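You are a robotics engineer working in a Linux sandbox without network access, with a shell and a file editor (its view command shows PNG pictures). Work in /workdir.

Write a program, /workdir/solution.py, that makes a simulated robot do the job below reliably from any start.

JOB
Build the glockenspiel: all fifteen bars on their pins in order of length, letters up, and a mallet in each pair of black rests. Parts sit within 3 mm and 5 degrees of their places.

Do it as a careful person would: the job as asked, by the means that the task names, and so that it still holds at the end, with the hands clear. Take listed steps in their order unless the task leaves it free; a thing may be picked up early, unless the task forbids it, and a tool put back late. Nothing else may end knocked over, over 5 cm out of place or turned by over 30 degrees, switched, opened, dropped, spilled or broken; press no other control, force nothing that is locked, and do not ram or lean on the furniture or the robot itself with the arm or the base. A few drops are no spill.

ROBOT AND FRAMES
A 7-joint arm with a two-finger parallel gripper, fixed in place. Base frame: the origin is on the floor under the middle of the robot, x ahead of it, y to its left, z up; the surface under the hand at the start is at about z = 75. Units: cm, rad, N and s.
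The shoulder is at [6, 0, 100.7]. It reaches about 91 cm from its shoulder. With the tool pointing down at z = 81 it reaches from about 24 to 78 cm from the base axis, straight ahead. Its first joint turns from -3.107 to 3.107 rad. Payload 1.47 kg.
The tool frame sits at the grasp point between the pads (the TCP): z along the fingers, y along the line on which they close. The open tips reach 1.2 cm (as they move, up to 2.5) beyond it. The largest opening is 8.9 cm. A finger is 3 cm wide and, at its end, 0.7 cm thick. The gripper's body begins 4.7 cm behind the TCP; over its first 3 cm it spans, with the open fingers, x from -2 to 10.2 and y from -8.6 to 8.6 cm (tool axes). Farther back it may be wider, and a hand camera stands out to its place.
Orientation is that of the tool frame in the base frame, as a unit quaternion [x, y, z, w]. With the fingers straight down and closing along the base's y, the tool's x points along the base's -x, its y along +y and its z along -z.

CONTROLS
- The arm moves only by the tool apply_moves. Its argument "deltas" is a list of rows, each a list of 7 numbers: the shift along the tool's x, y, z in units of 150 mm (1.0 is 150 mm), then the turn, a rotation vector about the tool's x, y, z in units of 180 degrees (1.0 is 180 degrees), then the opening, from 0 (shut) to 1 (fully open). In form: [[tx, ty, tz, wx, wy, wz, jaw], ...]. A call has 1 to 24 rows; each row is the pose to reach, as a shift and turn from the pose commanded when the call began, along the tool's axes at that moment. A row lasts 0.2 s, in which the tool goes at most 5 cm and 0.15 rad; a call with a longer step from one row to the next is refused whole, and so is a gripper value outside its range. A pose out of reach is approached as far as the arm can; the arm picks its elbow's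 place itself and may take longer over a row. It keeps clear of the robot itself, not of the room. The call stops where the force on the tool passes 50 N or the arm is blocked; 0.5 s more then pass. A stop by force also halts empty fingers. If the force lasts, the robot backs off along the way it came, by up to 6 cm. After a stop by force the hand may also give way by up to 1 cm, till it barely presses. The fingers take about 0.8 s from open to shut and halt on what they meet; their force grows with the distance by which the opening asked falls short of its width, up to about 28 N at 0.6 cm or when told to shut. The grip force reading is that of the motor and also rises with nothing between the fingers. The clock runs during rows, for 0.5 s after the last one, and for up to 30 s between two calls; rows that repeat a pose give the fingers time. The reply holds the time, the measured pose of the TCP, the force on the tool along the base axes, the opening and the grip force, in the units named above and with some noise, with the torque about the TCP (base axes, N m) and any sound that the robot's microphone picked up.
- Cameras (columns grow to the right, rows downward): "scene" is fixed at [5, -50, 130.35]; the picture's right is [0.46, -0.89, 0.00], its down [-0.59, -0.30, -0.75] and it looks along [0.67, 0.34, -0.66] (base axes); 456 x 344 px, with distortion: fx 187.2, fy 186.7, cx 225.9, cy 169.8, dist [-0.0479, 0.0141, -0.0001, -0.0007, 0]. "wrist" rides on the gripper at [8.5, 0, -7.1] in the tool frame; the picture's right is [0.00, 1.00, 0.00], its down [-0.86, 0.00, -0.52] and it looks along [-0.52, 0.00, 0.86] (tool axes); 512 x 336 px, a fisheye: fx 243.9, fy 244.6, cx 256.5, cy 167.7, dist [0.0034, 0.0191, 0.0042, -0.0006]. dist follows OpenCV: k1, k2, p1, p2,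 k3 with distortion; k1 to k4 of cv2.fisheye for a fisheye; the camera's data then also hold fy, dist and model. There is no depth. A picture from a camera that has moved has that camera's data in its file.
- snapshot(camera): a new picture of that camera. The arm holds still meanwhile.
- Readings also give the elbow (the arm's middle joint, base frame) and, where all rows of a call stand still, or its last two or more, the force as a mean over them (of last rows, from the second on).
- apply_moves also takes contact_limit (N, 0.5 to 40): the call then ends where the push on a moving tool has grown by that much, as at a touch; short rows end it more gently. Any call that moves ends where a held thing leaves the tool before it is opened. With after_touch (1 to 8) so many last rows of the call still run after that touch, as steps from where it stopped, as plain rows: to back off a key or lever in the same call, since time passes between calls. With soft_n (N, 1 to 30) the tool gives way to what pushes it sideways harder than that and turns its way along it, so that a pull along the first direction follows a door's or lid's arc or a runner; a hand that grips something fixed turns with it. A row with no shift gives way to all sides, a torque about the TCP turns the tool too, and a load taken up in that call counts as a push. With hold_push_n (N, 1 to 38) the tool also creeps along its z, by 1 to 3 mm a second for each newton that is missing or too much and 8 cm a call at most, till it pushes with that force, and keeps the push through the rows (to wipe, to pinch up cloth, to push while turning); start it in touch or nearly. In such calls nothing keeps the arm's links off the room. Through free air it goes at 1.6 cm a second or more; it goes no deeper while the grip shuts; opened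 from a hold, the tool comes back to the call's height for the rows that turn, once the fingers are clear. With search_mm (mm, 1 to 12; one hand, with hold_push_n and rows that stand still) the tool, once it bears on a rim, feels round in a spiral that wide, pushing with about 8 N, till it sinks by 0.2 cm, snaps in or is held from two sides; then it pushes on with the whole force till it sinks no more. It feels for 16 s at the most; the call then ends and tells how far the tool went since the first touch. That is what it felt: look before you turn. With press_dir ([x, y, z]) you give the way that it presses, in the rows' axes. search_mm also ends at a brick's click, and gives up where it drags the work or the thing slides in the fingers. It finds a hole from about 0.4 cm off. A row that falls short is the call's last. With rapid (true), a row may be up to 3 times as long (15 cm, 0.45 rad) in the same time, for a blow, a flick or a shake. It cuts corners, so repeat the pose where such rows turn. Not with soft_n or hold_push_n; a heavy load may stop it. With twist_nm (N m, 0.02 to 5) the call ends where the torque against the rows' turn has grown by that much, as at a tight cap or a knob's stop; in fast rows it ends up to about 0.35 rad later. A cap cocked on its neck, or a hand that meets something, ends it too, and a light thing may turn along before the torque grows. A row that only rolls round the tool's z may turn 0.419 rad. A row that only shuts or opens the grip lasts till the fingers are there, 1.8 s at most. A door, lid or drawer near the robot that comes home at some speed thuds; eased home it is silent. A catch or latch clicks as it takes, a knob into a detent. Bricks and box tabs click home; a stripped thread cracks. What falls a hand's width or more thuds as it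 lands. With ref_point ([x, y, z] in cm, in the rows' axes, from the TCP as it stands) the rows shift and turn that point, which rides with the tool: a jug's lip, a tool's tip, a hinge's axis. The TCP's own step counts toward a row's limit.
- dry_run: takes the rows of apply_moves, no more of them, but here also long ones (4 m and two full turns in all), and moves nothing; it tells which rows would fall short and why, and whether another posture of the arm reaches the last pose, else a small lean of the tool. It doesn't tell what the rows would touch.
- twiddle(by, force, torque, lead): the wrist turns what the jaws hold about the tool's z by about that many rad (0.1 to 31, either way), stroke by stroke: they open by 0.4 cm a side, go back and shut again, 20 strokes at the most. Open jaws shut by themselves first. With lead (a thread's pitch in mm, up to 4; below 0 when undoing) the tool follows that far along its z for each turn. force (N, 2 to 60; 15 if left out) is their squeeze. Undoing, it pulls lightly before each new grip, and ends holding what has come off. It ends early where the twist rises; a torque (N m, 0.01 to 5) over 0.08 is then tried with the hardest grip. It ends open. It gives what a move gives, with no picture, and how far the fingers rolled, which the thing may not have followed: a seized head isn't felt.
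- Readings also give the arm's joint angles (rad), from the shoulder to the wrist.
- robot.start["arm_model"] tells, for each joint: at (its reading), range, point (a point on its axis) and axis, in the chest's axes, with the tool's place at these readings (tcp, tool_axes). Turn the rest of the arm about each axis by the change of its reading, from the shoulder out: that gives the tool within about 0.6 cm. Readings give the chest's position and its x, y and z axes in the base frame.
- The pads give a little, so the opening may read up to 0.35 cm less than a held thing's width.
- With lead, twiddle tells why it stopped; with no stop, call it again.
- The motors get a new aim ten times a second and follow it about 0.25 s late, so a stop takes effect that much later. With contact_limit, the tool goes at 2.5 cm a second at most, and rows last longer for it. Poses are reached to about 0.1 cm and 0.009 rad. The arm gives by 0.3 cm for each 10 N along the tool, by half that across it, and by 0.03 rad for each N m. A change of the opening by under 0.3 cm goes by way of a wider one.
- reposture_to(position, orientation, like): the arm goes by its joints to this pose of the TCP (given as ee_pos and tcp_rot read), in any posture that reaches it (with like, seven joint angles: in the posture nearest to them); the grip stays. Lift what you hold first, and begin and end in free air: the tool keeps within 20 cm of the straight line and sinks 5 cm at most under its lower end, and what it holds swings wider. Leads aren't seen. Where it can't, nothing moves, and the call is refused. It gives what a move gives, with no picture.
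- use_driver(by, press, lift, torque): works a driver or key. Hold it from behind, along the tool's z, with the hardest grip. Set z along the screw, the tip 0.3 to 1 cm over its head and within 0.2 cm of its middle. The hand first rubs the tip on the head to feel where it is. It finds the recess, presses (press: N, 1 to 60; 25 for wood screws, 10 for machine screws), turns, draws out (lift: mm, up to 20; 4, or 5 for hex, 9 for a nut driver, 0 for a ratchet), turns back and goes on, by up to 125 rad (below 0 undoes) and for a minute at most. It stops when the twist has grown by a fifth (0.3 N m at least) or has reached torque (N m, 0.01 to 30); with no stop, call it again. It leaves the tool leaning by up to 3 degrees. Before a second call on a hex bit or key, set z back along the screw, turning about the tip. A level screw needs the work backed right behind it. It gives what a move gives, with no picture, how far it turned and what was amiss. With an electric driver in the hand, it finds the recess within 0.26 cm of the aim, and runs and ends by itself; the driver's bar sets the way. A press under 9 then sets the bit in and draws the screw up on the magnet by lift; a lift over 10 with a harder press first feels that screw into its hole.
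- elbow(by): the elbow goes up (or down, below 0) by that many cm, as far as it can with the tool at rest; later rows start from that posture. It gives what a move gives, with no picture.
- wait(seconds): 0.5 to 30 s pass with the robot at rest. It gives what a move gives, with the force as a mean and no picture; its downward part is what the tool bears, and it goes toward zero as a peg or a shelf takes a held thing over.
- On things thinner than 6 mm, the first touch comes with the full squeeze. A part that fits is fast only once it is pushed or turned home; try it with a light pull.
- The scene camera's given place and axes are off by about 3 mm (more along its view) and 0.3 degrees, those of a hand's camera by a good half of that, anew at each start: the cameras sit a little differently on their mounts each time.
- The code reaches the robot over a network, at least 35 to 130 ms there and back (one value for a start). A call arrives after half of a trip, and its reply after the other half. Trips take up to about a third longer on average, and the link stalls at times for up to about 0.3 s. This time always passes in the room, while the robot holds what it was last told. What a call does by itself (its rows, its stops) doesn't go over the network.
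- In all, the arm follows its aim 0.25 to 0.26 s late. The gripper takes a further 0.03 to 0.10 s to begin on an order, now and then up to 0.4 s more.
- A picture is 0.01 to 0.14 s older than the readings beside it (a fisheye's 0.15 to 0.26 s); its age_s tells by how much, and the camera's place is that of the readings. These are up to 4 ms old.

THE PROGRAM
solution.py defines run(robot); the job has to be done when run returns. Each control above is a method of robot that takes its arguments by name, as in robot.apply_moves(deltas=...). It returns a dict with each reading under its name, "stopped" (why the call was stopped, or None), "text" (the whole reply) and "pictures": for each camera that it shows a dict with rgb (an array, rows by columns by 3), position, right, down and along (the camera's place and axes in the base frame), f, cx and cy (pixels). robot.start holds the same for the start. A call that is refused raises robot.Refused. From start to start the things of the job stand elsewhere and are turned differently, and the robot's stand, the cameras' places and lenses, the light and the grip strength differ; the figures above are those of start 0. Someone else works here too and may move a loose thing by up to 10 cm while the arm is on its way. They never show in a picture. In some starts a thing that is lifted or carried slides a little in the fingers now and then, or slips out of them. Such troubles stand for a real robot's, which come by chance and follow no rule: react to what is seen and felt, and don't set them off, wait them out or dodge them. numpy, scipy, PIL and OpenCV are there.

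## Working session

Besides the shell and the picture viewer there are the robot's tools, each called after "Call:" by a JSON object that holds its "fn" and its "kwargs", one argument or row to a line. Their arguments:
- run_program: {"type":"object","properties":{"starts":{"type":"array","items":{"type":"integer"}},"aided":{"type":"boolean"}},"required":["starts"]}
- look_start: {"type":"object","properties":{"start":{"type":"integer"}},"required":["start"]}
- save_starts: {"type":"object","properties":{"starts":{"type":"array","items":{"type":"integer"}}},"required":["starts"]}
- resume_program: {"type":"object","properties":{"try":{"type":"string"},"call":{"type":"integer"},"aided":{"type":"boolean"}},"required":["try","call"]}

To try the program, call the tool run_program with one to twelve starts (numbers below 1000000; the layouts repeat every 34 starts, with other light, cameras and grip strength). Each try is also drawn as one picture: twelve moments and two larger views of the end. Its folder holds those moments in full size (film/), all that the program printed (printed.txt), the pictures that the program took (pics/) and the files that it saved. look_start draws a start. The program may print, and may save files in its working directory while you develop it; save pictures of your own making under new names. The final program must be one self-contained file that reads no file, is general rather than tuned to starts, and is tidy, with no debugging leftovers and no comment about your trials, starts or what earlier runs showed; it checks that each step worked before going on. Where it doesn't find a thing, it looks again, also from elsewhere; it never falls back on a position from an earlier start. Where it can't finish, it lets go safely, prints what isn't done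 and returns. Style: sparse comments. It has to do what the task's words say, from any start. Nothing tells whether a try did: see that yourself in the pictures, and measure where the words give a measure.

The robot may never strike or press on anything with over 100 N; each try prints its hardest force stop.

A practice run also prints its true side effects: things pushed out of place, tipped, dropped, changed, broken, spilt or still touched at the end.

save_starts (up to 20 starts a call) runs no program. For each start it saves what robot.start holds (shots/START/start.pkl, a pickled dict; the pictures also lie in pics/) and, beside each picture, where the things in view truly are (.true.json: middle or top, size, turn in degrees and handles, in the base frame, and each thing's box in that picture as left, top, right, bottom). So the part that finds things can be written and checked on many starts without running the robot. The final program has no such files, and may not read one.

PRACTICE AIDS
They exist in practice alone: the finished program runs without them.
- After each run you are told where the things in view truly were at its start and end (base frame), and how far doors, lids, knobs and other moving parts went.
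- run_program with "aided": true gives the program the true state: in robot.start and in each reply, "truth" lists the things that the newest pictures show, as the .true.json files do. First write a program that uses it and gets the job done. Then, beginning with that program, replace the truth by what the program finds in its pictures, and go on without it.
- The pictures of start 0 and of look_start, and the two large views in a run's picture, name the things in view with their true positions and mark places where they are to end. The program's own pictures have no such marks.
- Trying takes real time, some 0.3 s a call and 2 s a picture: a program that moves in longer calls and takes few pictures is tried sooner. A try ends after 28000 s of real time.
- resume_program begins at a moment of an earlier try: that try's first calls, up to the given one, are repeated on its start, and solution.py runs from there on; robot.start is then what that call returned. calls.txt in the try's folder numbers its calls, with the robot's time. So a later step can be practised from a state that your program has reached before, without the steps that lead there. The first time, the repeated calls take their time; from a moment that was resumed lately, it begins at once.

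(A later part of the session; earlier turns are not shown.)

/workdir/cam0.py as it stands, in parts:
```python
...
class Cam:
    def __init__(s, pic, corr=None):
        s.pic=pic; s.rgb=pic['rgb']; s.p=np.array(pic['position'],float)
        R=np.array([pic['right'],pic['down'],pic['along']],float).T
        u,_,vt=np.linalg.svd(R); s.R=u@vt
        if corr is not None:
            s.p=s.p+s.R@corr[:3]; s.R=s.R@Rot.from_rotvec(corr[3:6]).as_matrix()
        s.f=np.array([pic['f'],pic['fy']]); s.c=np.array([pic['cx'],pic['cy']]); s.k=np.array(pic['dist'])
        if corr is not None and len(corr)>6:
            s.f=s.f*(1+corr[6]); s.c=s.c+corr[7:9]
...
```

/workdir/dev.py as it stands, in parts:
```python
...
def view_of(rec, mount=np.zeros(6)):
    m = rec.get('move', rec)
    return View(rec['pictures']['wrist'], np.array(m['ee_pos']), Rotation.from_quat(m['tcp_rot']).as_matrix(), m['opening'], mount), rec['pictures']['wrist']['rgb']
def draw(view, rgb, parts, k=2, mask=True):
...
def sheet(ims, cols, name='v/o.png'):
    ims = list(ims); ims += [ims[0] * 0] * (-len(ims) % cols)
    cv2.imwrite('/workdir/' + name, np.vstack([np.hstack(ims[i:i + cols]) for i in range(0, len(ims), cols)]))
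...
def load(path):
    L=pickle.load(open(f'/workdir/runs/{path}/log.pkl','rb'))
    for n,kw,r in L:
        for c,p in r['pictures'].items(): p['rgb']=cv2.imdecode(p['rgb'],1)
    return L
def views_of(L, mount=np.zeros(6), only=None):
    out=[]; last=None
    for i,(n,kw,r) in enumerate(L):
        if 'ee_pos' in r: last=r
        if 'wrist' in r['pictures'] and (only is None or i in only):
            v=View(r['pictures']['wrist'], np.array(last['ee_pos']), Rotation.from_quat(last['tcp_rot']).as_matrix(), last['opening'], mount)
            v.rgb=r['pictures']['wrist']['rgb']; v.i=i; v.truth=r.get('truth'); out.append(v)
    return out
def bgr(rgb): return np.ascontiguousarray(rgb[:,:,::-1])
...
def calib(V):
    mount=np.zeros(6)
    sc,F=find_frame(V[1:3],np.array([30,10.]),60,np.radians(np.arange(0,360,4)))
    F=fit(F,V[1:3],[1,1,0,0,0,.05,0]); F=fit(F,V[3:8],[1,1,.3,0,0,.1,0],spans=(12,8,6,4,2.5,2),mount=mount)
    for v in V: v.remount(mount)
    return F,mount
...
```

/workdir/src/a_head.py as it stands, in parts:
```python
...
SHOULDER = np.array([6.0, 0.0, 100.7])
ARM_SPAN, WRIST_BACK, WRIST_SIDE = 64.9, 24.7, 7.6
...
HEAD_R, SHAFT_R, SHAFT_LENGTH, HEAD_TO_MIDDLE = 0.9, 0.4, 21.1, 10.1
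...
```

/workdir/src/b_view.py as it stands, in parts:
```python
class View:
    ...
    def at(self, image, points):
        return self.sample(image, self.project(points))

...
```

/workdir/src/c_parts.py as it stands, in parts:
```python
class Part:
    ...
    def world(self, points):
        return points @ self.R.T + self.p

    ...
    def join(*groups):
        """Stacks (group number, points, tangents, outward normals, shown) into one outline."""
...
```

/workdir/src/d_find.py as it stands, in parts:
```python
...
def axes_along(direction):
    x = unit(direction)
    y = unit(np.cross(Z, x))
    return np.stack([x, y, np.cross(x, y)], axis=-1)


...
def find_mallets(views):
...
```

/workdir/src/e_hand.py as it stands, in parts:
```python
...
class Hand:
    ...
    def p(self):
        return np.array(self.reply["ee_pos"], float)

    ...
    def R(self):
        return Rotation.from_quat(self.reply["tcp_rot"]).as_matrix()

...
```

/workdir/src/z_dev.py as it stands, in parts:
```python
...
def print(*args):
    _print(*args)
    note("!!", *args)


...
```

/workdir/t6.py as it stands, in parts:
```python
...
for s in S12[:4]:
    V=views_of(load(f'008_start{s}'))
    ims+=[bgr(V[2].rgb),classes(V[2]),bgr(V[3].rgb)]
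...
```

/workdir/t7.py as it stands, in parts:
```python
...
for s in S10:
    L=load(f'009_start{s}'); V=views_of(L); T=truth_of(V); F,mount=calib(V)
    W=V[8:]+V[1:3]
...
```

```bash
cd /workdir; cat > t12.py <<'E'
from dev import *
import pickle
out={}
for run in [f'009_start{s}' for s in (1,4,5,7,9,11,15,16,17)]+[f'008_start{s}' for s in (6,10,14)]:
    L=load(run); V=views_of(L); F,mount=calib(V)
    W=[v for v in V[8:] if v.eye[2]>100]
    M=find_mallets(W)
    o=F.R[:,0]*np.sign(F.R[:,0]@(F.p-SHOULDER)); a=np.cross(Z,o)
    ims=[]
    for m in M:
        t=m.world(-SHAFT_LENGTH*X)
        print(run,len(V),'head',np.round([(m.p-F.p)@o,(m.p-F.p)@a,m.p[2]],1),'tail',np.round([(t-F.p)@o,(t-F.p)@a,t[2]],1),'dist',round(np.linalg.norm((m.world(-7*X)-SHOULDER)[:2]),1))
        if m.p[2]>77.2 and abs(t[2]-m.p[2])<0.3: continue
        c=m.world(-10*X); v=min(W,key=lambda v: np.linalg.norm((v.eye-c)[:2]))
        g=np.array([[m.world(np.array([x,y,0.])) for x in np.arange(-24,4,.07)] for y in np.arange(7,-7,-.07)])
        im=bgr(v.at(v.rgb,g)); cv2.putText(im,run[4:],(5,15),0,.5,(255,255,255),1); out[run,len(out)]=im
sheet(list(out.values()),4)
L=load('011_start1'); print(L[207][2].keys())
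for i in (196,207,210,213,236):
    r=L[i-1][2]; p=L[i][2]['pictures']['wrist']; R=Rotation.from_quat(r['tcp_rot']).as_matrix(); print((np.array(p['position'])-r['ee_pos'])@R, p.get('age_s'), L[i][2].get('ee_pos'), r['ee_pos'])
E
python t12.py
```

```text
009_start1 12 head [ 21.3 -16.9  75.9] tail [19.1  3.9 78.9] dist 68.9
009_start1 12 head [13.  10.1 77.4] tail [ 12.9 -11.   77.1] dist 59.8
009_start4 12 head [ 22.4 -14.9  76. ] tail [ 23.  -36.   74.7] dist 53.0
009_start4 12 head [14.3 14.9 76.8] tail [15.6 -6.1 76. ] dist 52.0
009_start5 12 head [ 21.8 -14.   76. ] tail [16.3  6.3 76.6] dist 52.8
009_start5 12 head [13.1 10.1 77.5] tail [ 13.  -11.   77.3] dist 50.6
009_start7 12 head [20.1 -0.9 76. ] tail [19.3 20.2 75.2] dist 60.6
009_start7 12 head [13.  10.1 77.5] tail [ 12.9 -11.   77.2] dist 53.2
009_start9 12 head [18.6 -8.8 77.5] tail [19.7 12.2 77.1] dist 49.4
009_start9 12 head [ 21.8 -21.6  75.7] tail [24.2 -0.7 74.7] dist 51.5
009_start11 12 head [20.6 -6.4 76. ] tail [ 20.7 -27.5  76.4] dist 53.0
009_start11 12 head [13.  10.1 77.5] tail [ 13.  -11.   77.2] dist 53.4
009_start15 12 head [21.  10.1 75.9] tail [ 20.  -11.   75.7] dist 59.7
009_start15 12 head [13.1 10.  77.5] tail [ 13.  -11.1  77.6] dist 53.2
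009_start16 12 head [21.2 -9.4 75.9] tail [20.8 11.7 75.2] dist 62.0
009_start16 12 head [13.  10.1 77.5] tail [ 13.  -11.   77.3] dist 57.5
009_start17 12 head [21.9  8.7 75.8] tail [ 19.9 -12.3  74.5] dist 62.1
009_start17 12 head [13.  10.1 77.5] tail [ 13.  -11.   77.2] dist 56.3
dict_keys(['stopped', 'text', 'taken', 'pictures'])
[ 8.522 -0.082 -7.121] 0.177 None [45.35, 26.55, 85.28]
[ 8.436  0.011 -7.084] 0.169 None [43.14, 19.04, 85.34]
[ 8.415 -0.006 -7.105] 0.176 None [43.06, 18.9, 85.56]
[ 8.437  0.015 -7.075] 0.166 None [42.77, 18.98, 85.49]
[ 8.412  0.015 -7.073] 0.174 None [44.24, 17.33, 85.31]
```

View /workdir/v/o.png

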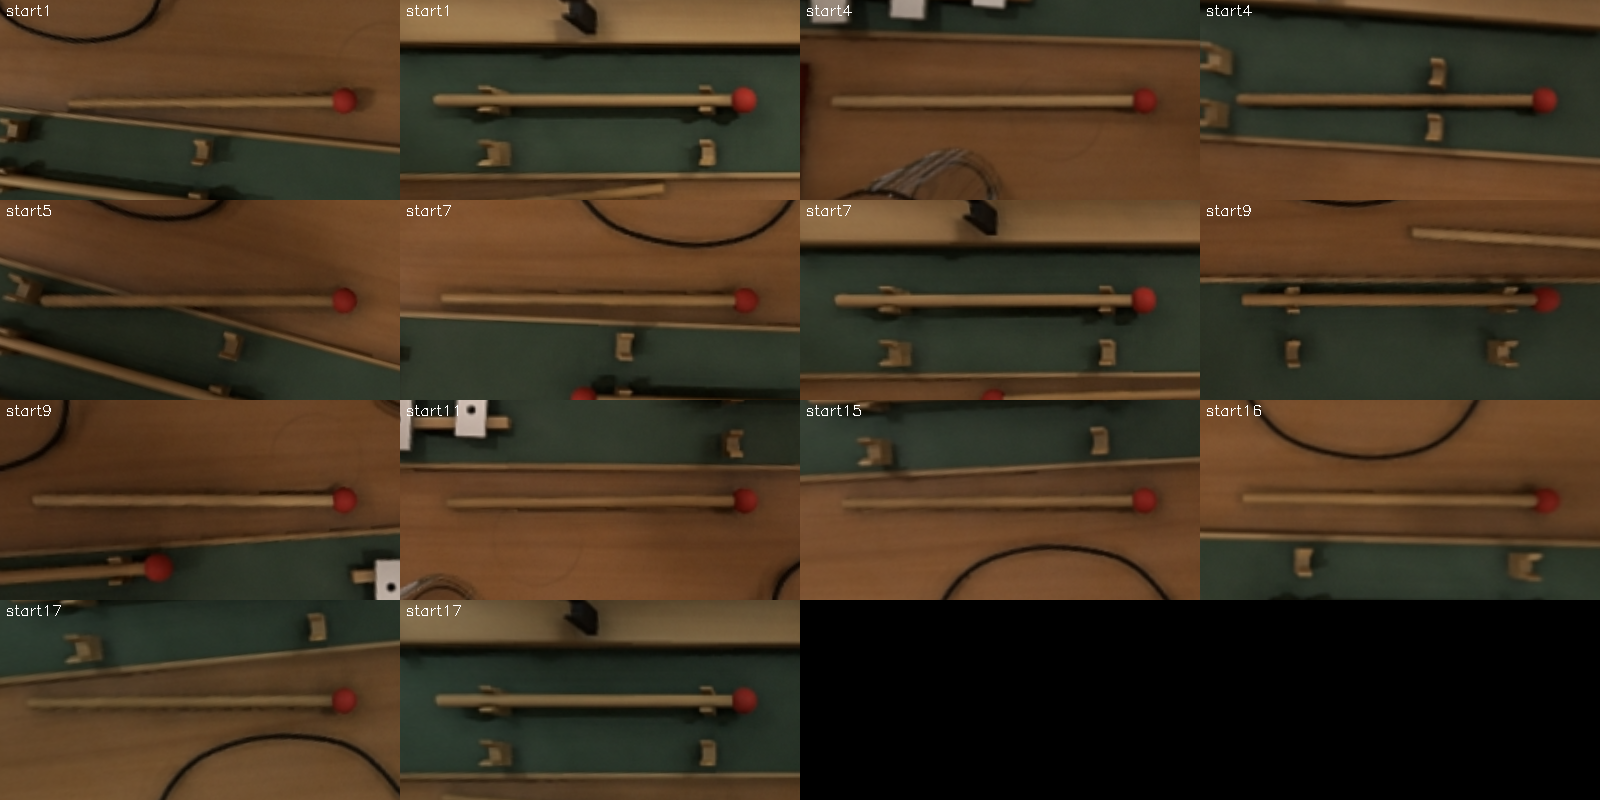

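```bash
cd /workdir; cat > t13.py <<'E'
from dev import *
def swivel(r):
    R=Rotation.from_quat(r['tcp_rot']).as_matrix(); w=np.array(r['ee_pos'])-WRIST_BACK*R[:,2]-SHOULDER; e=np.array(r['elbow'])-SHOULDER
    A=axes_along(w); return np.arctan2(e@A[:,1],e@A[:,2])
if __name__=='__main__':
  for run in sys.argv[1:]:
    L=load(run); print(run)
    print(' '.join(f"{i}:{swivel(r):.1f}/{r['joint angles'][2]:.1f}" for i,(n,kw,r) in enumerate(L) if 'elbow' in r and len(kw.get('deltas',[]))>=6 and 'contact_limit' not in kw))
E
python t13.py 011_start2 011_start5 011_start7; grep -l "elbow(" x*.py t*.py; grep -h "elbow" runs/00[2-7]*/calls.txt | head
```

```text
011_start2
4:0.1/0.4 6:-0.1/0.6 8:-0.2/0.9 10:-0.0/0.7 12:0.1/0.7 14:-0.3/0.8 16:-0.7/0.9 20:-0.6/1.0 22:0.4/1.0 24:0.2/0.7 26:0.4/0.5 28:0.0/0.0 30:-0.6/0.8 35:-0.4/1.0 41:0.3/0.7 46:-0.6/0.9 52:-0.8/0.7 57:0.3/1.1 63:-0.1/1.0 68:0.4/1.0 74:0.7/2.3 79:0.3/1.9 85:0.3/0.6 90:0.5/2.1 96:-0.1/1.3 101:0.4/1.4 107:0.5/2.6 113:0.9/2.2 118:0.8/1.9 124:0.4/0.7 129:0.6/1.8 135:0.6/2.6 141:1.0/2.2 146:0.6/1.2 152:0.2/1.8 157:0.1/2.2 163:0.5/2.6
011_start5
4:0.1/0.4 6:0.0/0.7 8:0.0/0.5 10:0.0/0.3 12:0.2/0.5 14:-0.0/0.9 16:-0.7/0.9 18:-0.2/1.5 20:-0.4/1.3 22:-0.6/2.4 24:-0.9/2.1 28:-1.5/2.3 30:-1.2/1.9 35:-0.9/1.4 41:-0.9/1.3 46:-0.9/1.6 52:-1.1/1.7 57:-1.0/1.9 63:-1.0/1.2 68:-0.9/1.9 74:-1.2/1.9 79:-0.8/1.6 85:-0.9/1.1 90:-0.8/1.7 96:-1.1/1.6 101:-0.9/1.8 107:-1.2/1.9 112:-0.7/1.7 118:-0.9/1.1 123:-0.7/1.4 129:-1.0/1.6 134:-0.7/1.8 140:-0.9/0.9 145:-0.8/2.0 151:-1.1/1.8 156:-0.5/1.3 162:-0.8/0.9 167:-0.5/1.6 173:-0.9/1.5 178:-0.7/2.0 184:-1.2/1.2 190:-0.7/0.7 195:-0.5/2.0 201:-0.9/1.4 206:-0.8/2.0 212:-0.4/1.0 219:-0.4/0.9 221:0.0/0.1 223:0.5/0.5 227:0.6/0.8 229:0.4/1.8 231:0.3/1.6 233:0.7/2.2 235:0.6/2.0 241:0.6/1.5 247:0.2/0.2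 249:0.6/0.6 253:0.6/0.8 255:-0.3/1.2 257:-0.3/1.3 259:-0.6/0.8 261:-0.4/0.9 266:0.1/1.0 272:-0.1/-0.2 274:0.3/0.3 278:0.5/0.7 280:-0.3/1.2 282:-0.1/1.3 284:-0.7/0.9
011_start7
4:0.1/0.4 6:-0.1/0.6 8:-0.1/0.7 10:0.0/0.5 12:0.2/0.8 14:-0.2/1.0 16:-0.7/0.9 18:-0.5/1.3 20:-0.5/1.2 22:-0.6/2.3 24:-0.9/2.0 26:-0.9/2.4 28:-1.5/2.3 30:-1.2/1.9 35:-1.0/1.4 41:-1.0/1.3 46:-1.0/1.5 52:-1.1/1.6 57:-1.0/1.9 63:-1.0/1.1 68:-0.9/1.8 74:-1.2/1.9 79:-0.8/1.5 85:-0.9/1.1 90:-0.8/1.6 96:-1.0/1.6 101:-0.8/1.8 107:-1.2/1.9 112:-0.8/1.6 118:-0.9/1.0 123:-0.8/1.3 129:-1.0/1.6 134:-0.7/1.7 140:-1.3/1.3 146:-1.0/0.9 151:-0.8/1.9 157:-1.2/1.9 162:-0.7/1.3 168:-1.2/1.2 174:-0.9/0.9 179:-0.6/1.5 185:-1.4/1.3 191:-1.0/0.9 196:-0.7/1.8 202:-1.0/1.6 207:-0.8/1.9 213:-0.6/0.9 228:-0.7/0.9 230:-0.4/1.2 232:-0.5/1.2 234:-0.5/2.3 236:-0.8/2.0 238:-0.9/2.4 240:-1.4/2.3 242:-0.8/1.0 257:-0.8/1.0 259:-0.7/1.3 261:-0.7/1.3 263:-0.6/2.2 265:-1.0/2.1 269:-1.6/2.3 271:-1.5/1.7 276:-1.4/1.9 282:-1.1/1.4 283:-1.1/1.3 298:-1.0/1.2 300:-1.0/1.6 302:-1.0/1.6 304:-1.0/2.1 306:-1.3/2.1 308:-1.3/2.3 310:-1.8/2.4 312:-1.2/1.4 327:-1.0/1.3 329:-1.0/1.6 331:-1.1/1.6 333:-1.0/2.1 335:-1.3/2.1 339:-1.8/2.4 341:-1.3/1.5 356:-1.1/1.4 358:-1.2/1.8 360:-1.2/1.7 362:-1.2/2.1 364:-1.4/2.0 366:-1.5/2.2 368:-1.8/2.2 370:-1.4/2.0 373:-1.5/2.4 375:-1.0/2.3 377:-1.0/1.9 379:-0.8/1.9 381:-0.9/1.3 383:-0.9/1.3 387:-0.9/1.2 402:-0.9/1.1 404:-0.8/1.5 406:-0.9/1.5 408:-0.8/2.2 410:-1.1/2.0 412:-1.1/2.4 414:-1.7/2.3 416:-1.1/1.3
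x1.py
x2.py
```

```bash
cd /workdir; cat > t14.py <<'E'
from dev import *
ims=[]
for run,idx in (('011_start1',(240,252,276)),('011_start9',None),('010_start0',None)):
    L=load(run)
    if idx is None:
        N=open(f'runs/{run}/notes.txt').read().splitlines()
        idx=[int(l.split()[0]) for l in N if '  rested' in l][-2:]+[int([l for l in N if ' survey ' in l][-1].split()[0])-6]
    for i in idx:
        while L[i][0]!='snapshot': i+=1
        ims.append(bgr(L[i][2]['pictures']['wrist']['rgb']))
sheet(ims,3)
E
python t14.py
```

```text
(no output)
```

View /workdir/v/o.png

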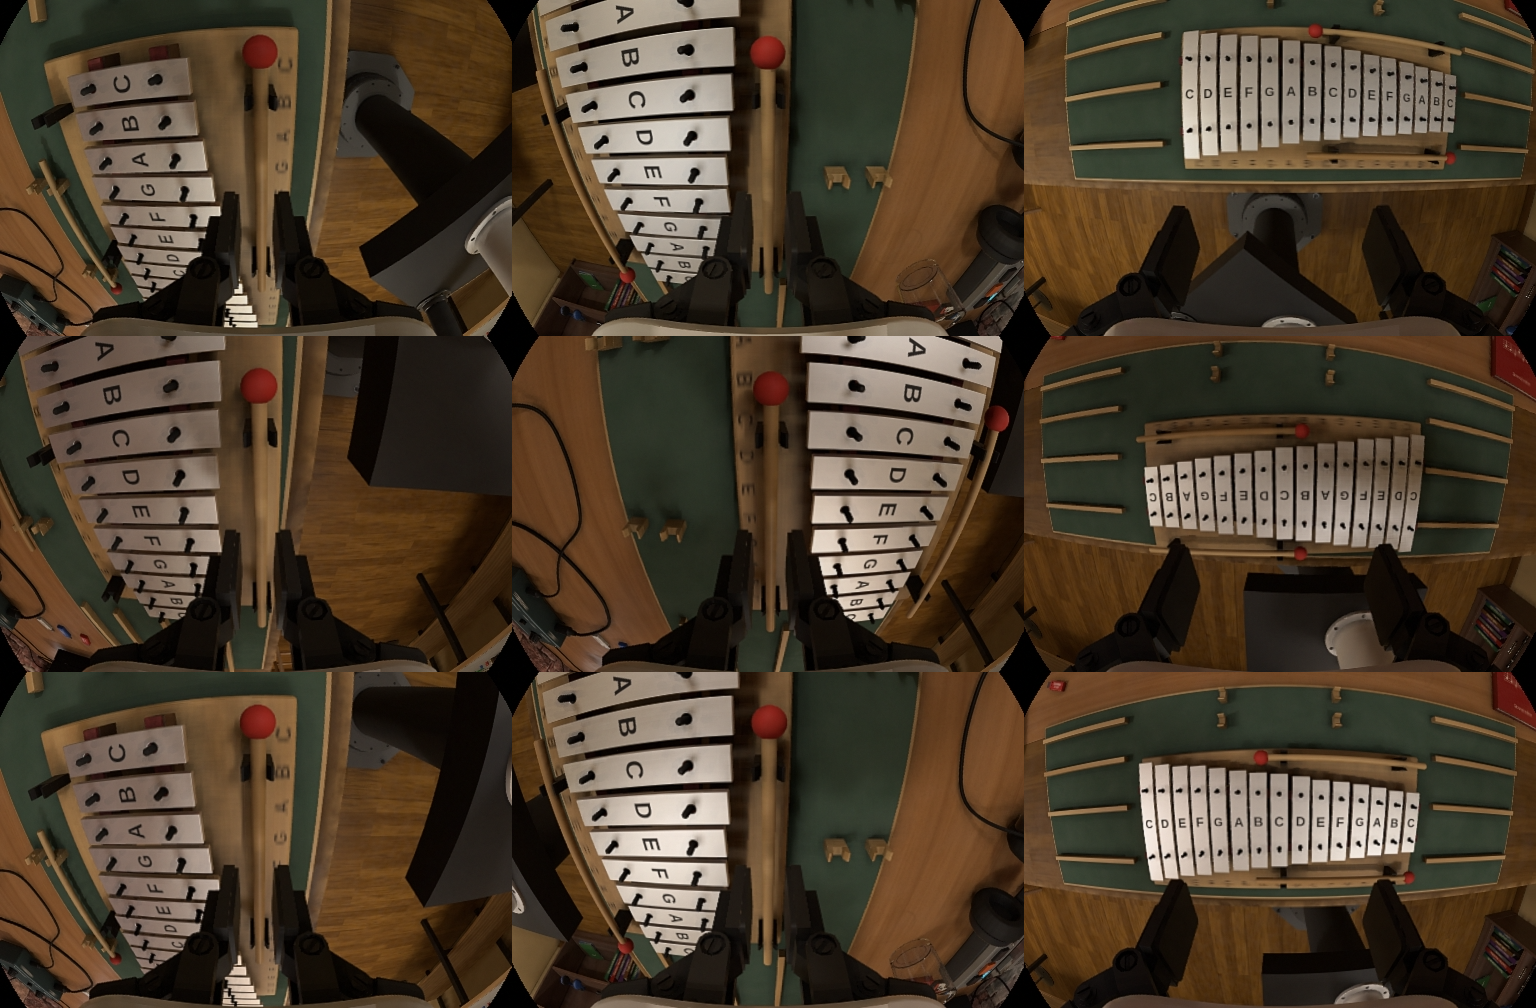

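```bash
cd /workdir; ls start0/pics pics | head -20; python - <<'E'
import cv2
a=cv2.imread('start0/pics/000_wrist.png'); b=cv2.imread('start0/pics/000_scene.png'); print(a.shape,b.shape)
E
ls runs/010_start0; cat runs/010_start0/printed.txt | head -20
```

```text
pics:

start0/pics:
000_scene.json
000_scene.png
000_wrist.json
000_wrist.png
(336, 512, 3) (344, 456, 3)
calls.txt
film.png
log.pkl
notes.txt
printed.txt
solution.py
Setback: a bar is not where it was
The glockenspiel is built.
```

View /workdir/start0/pics/000_scene.png

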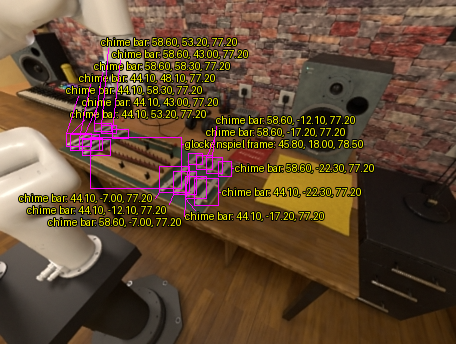

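```bash
cd /workdir; grep -B3 '!! Setback' runs/010_start0/notes.txt | cut -c1-200; grep -h " survey " runs/01[01]*/notes.txt | grep -o '} \[[^]]*\]\|set() \[[^]]*\]' | sort | uniq -c | sort -rn | head -20; python - <<'E'
from dev import *
L=load('010_start0'); 
print([ (np.round(j['range'],2)) for j in L[0][2]['arm_model']['joints']] if 'joints' in L[0][2]['arm_model'] else L[0][2]['arm_model'])
E
grep -A12 -n "drawn" runs/011_start2/notes.txt | tail -8 | cut -c1-200; cat x2.py | head -50
```

```text
 147   lowered [-0.06  0.01  0.92] None [0.4, 0.0, 0.0]
 150   seat 13.00 [-0.02  0.04 -0.  ] [1.   1.   1.   0.83]
 152   inspect [ 45.25 -22.32  79.49] [-0.63  0.17 -0.01] 4.83 [0.39 1.   1.   0.58]
 152 !! Setback: a bar is not where it was
      9 } []
      8 set() []
      1 } [13.93]
      1 set() [8.6  7.93 8.59]
      1 set() [-0.02  3.04 13.88 11.01  3.99  7.07  9.91  5.96  1.11  7.97 13.03  1.96  5.07  9.1  11.93]
      1 set() [ 5.97 -0.5 ]
      1 set() [ 3.04 -0.03 10.88 13.84  6.96  3.95  9.89  1.11  5.91 12.96  7.91  5.05  1.91  8.97 11.91]
      1 set() [ 3.02 -0.03 10.97 13.87  7.01  3.98  9.87  0.99  5.93 12.96  7.93  4.97  1.93  9.03 11.94]
      1 set() [ 2.06  5.04 11.97  9.08]
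      1 set() [ 0.07  3.1  13.98 11.05  4.08  7.11 10.    6.18  1.11  8.02 13.13  2.21  5.12 11.99  9.15]
      1 set() [ 0.03 13.99  3.02  4.03 10.93 10.    7.02  6.07  7.99  1.    2.13 12.96 12.01  5.06  8.91]
      1 set() [ 0.02  3.05 13.99 10.99  4.07  7.05 10.03  6.15  1.08  8.01 13.13  3.73  2.2   5.05  9.21 12.1 ]
      1 set() [ 0.01  3.01 14.02 11.01  4.06  7.05 10.    6.26  1.11  8.   13.09  2.25  5.1  12.07  9.13]
{'at': [-1.74114, -1.12417, 0.80547, 2.09841, 0.75765, 1.89839, 2.11866], 'range': [[-3.05433, 3.05433], [-2.02458, 2.05949], [-3.05433, 3.05433], [-0.05236, 3.15905], [-3.05433, 3.05433], [-1.65806, 3.10669], [-3.05433, 3.05433]], 'point': [[6.0, 0.0, 0.0], [6.0, 0.0, 0.0], [10.48, 26.04, 12.66], [13.95, 23.85, 15.94], [34.44, 0.5, 32.31], [34.44, 0.5, 32.31], [38.4, -5.99, 22.61]], 'axis': [[0.0, 0.0, 1.0], [0.9855, -0.1696, 0.0], [0.153, 0.8888, 0.432], [0.7355, 0.1895, -0.6504], [0.4932, -0.808, 0.3223], [0.8535, 0.5211, 0.0001], [0.0003, -0.0004, -1.0]], 'slides': [False, False, False, False, False, False, False], 'tcp': [38.41, -5.99, 7.63], 'tool_axes': [[-1.0, -0.0003, -0.0003], [-0.0003, 1.0, -0.0004], [0.0003, -0.0004, -1.0]]}
85- 148   lowered [-0.02  0.03  0.82] None [0.5, 0.7, -0.4]
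86- 151   seat 13.00 [-0.    0.07  0.11] [1.   1.   1.   0.88]
87- 153   inspect [48.61 -2.25 77.51] [ 0.05 -0.06  0.01] 7.94 [1. 1. 1. 1.]
88- 153 bar 8.00 0.98 [48.64 -2.25 77.55] 0.03 241.80
89- 156   gripped 1.99 [-0.05 -0.01  0.01]
90- 158   in hand 0.96 [ 0.05 -0.    1.68] [-0.02  0.01  1.73] [1.   1.   1.   0.92] 0.00 0.00
--
96: 167   drawn True 4.50 [34.2  70.18 80.04  1.59 -0.01  0.5 ] [34.15 70.1  80.09] None
def run(robot):
    h = Hand(robot)
    h.raise_elbow(np.array([46, -4, 104.]))
    def view_from(eye, yaw, lean):
        R = tool(yaw, lean[:2])
        p = eye - R @ CAMERA
        while spare_reach(p, R) < 1.5:
            p = p - level(azimuth(p))
        h.go(p, R, settle=2)
        print(np.round(p), h.reply['joint angles'], h.reply['stopped'])
        return h.look()
    V = [view_from(np.r_[SHOULDER[:2], 112] + 54 * level(az), az, 0.4 * level(az)) for az in (0.0, 0.8)]
    sc, F = find_frame(V, np.array([30, 10.]), 60, np.radians(np.arange(0, 360, 4)))
    F = fit(F, V, [1, 1, 0, 0, 0, 0.05, 0])
    out = F.R[:, 0] * np.sign(F.R[:, 0] @ (F.p - SHOULDER))
    yaw, side = heading(out), np.cross(Z, out)
    C = []
    for place, spin, tilt in ((9, 0, 0.35), (6, np.pi / 2, 0), (-6, -np.pi / 2, 0), (-9, 0, -0.3), (0, -np.pi / 2, 0.4)):
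        R = tool(yaw + spin, tilt * level(yaw + spin)[:2])
        h.go(F.p + place * side + 11.5 * Z, R, settle=2)
        print(h.reply['joint angles'], h.reply['stopped'])
        C.append(h.look())
    F = fit(F, C, [1, 1, 0.3, 0, 0, 0.1, 0], spans=(12, 8, 6, 4, 2.5, 2), mount=h.mount)
    print(sc, F.p, np.degrees(heading(F.R[:, 0])), h.mount.round(3), support(F, C))
    for x, y in ((3, -34), (18, -16), (18, 12), (3, 34)):
        view_from(F.p + x * out + y * side + 29 * Z, yaw, 0.3 * out)
```

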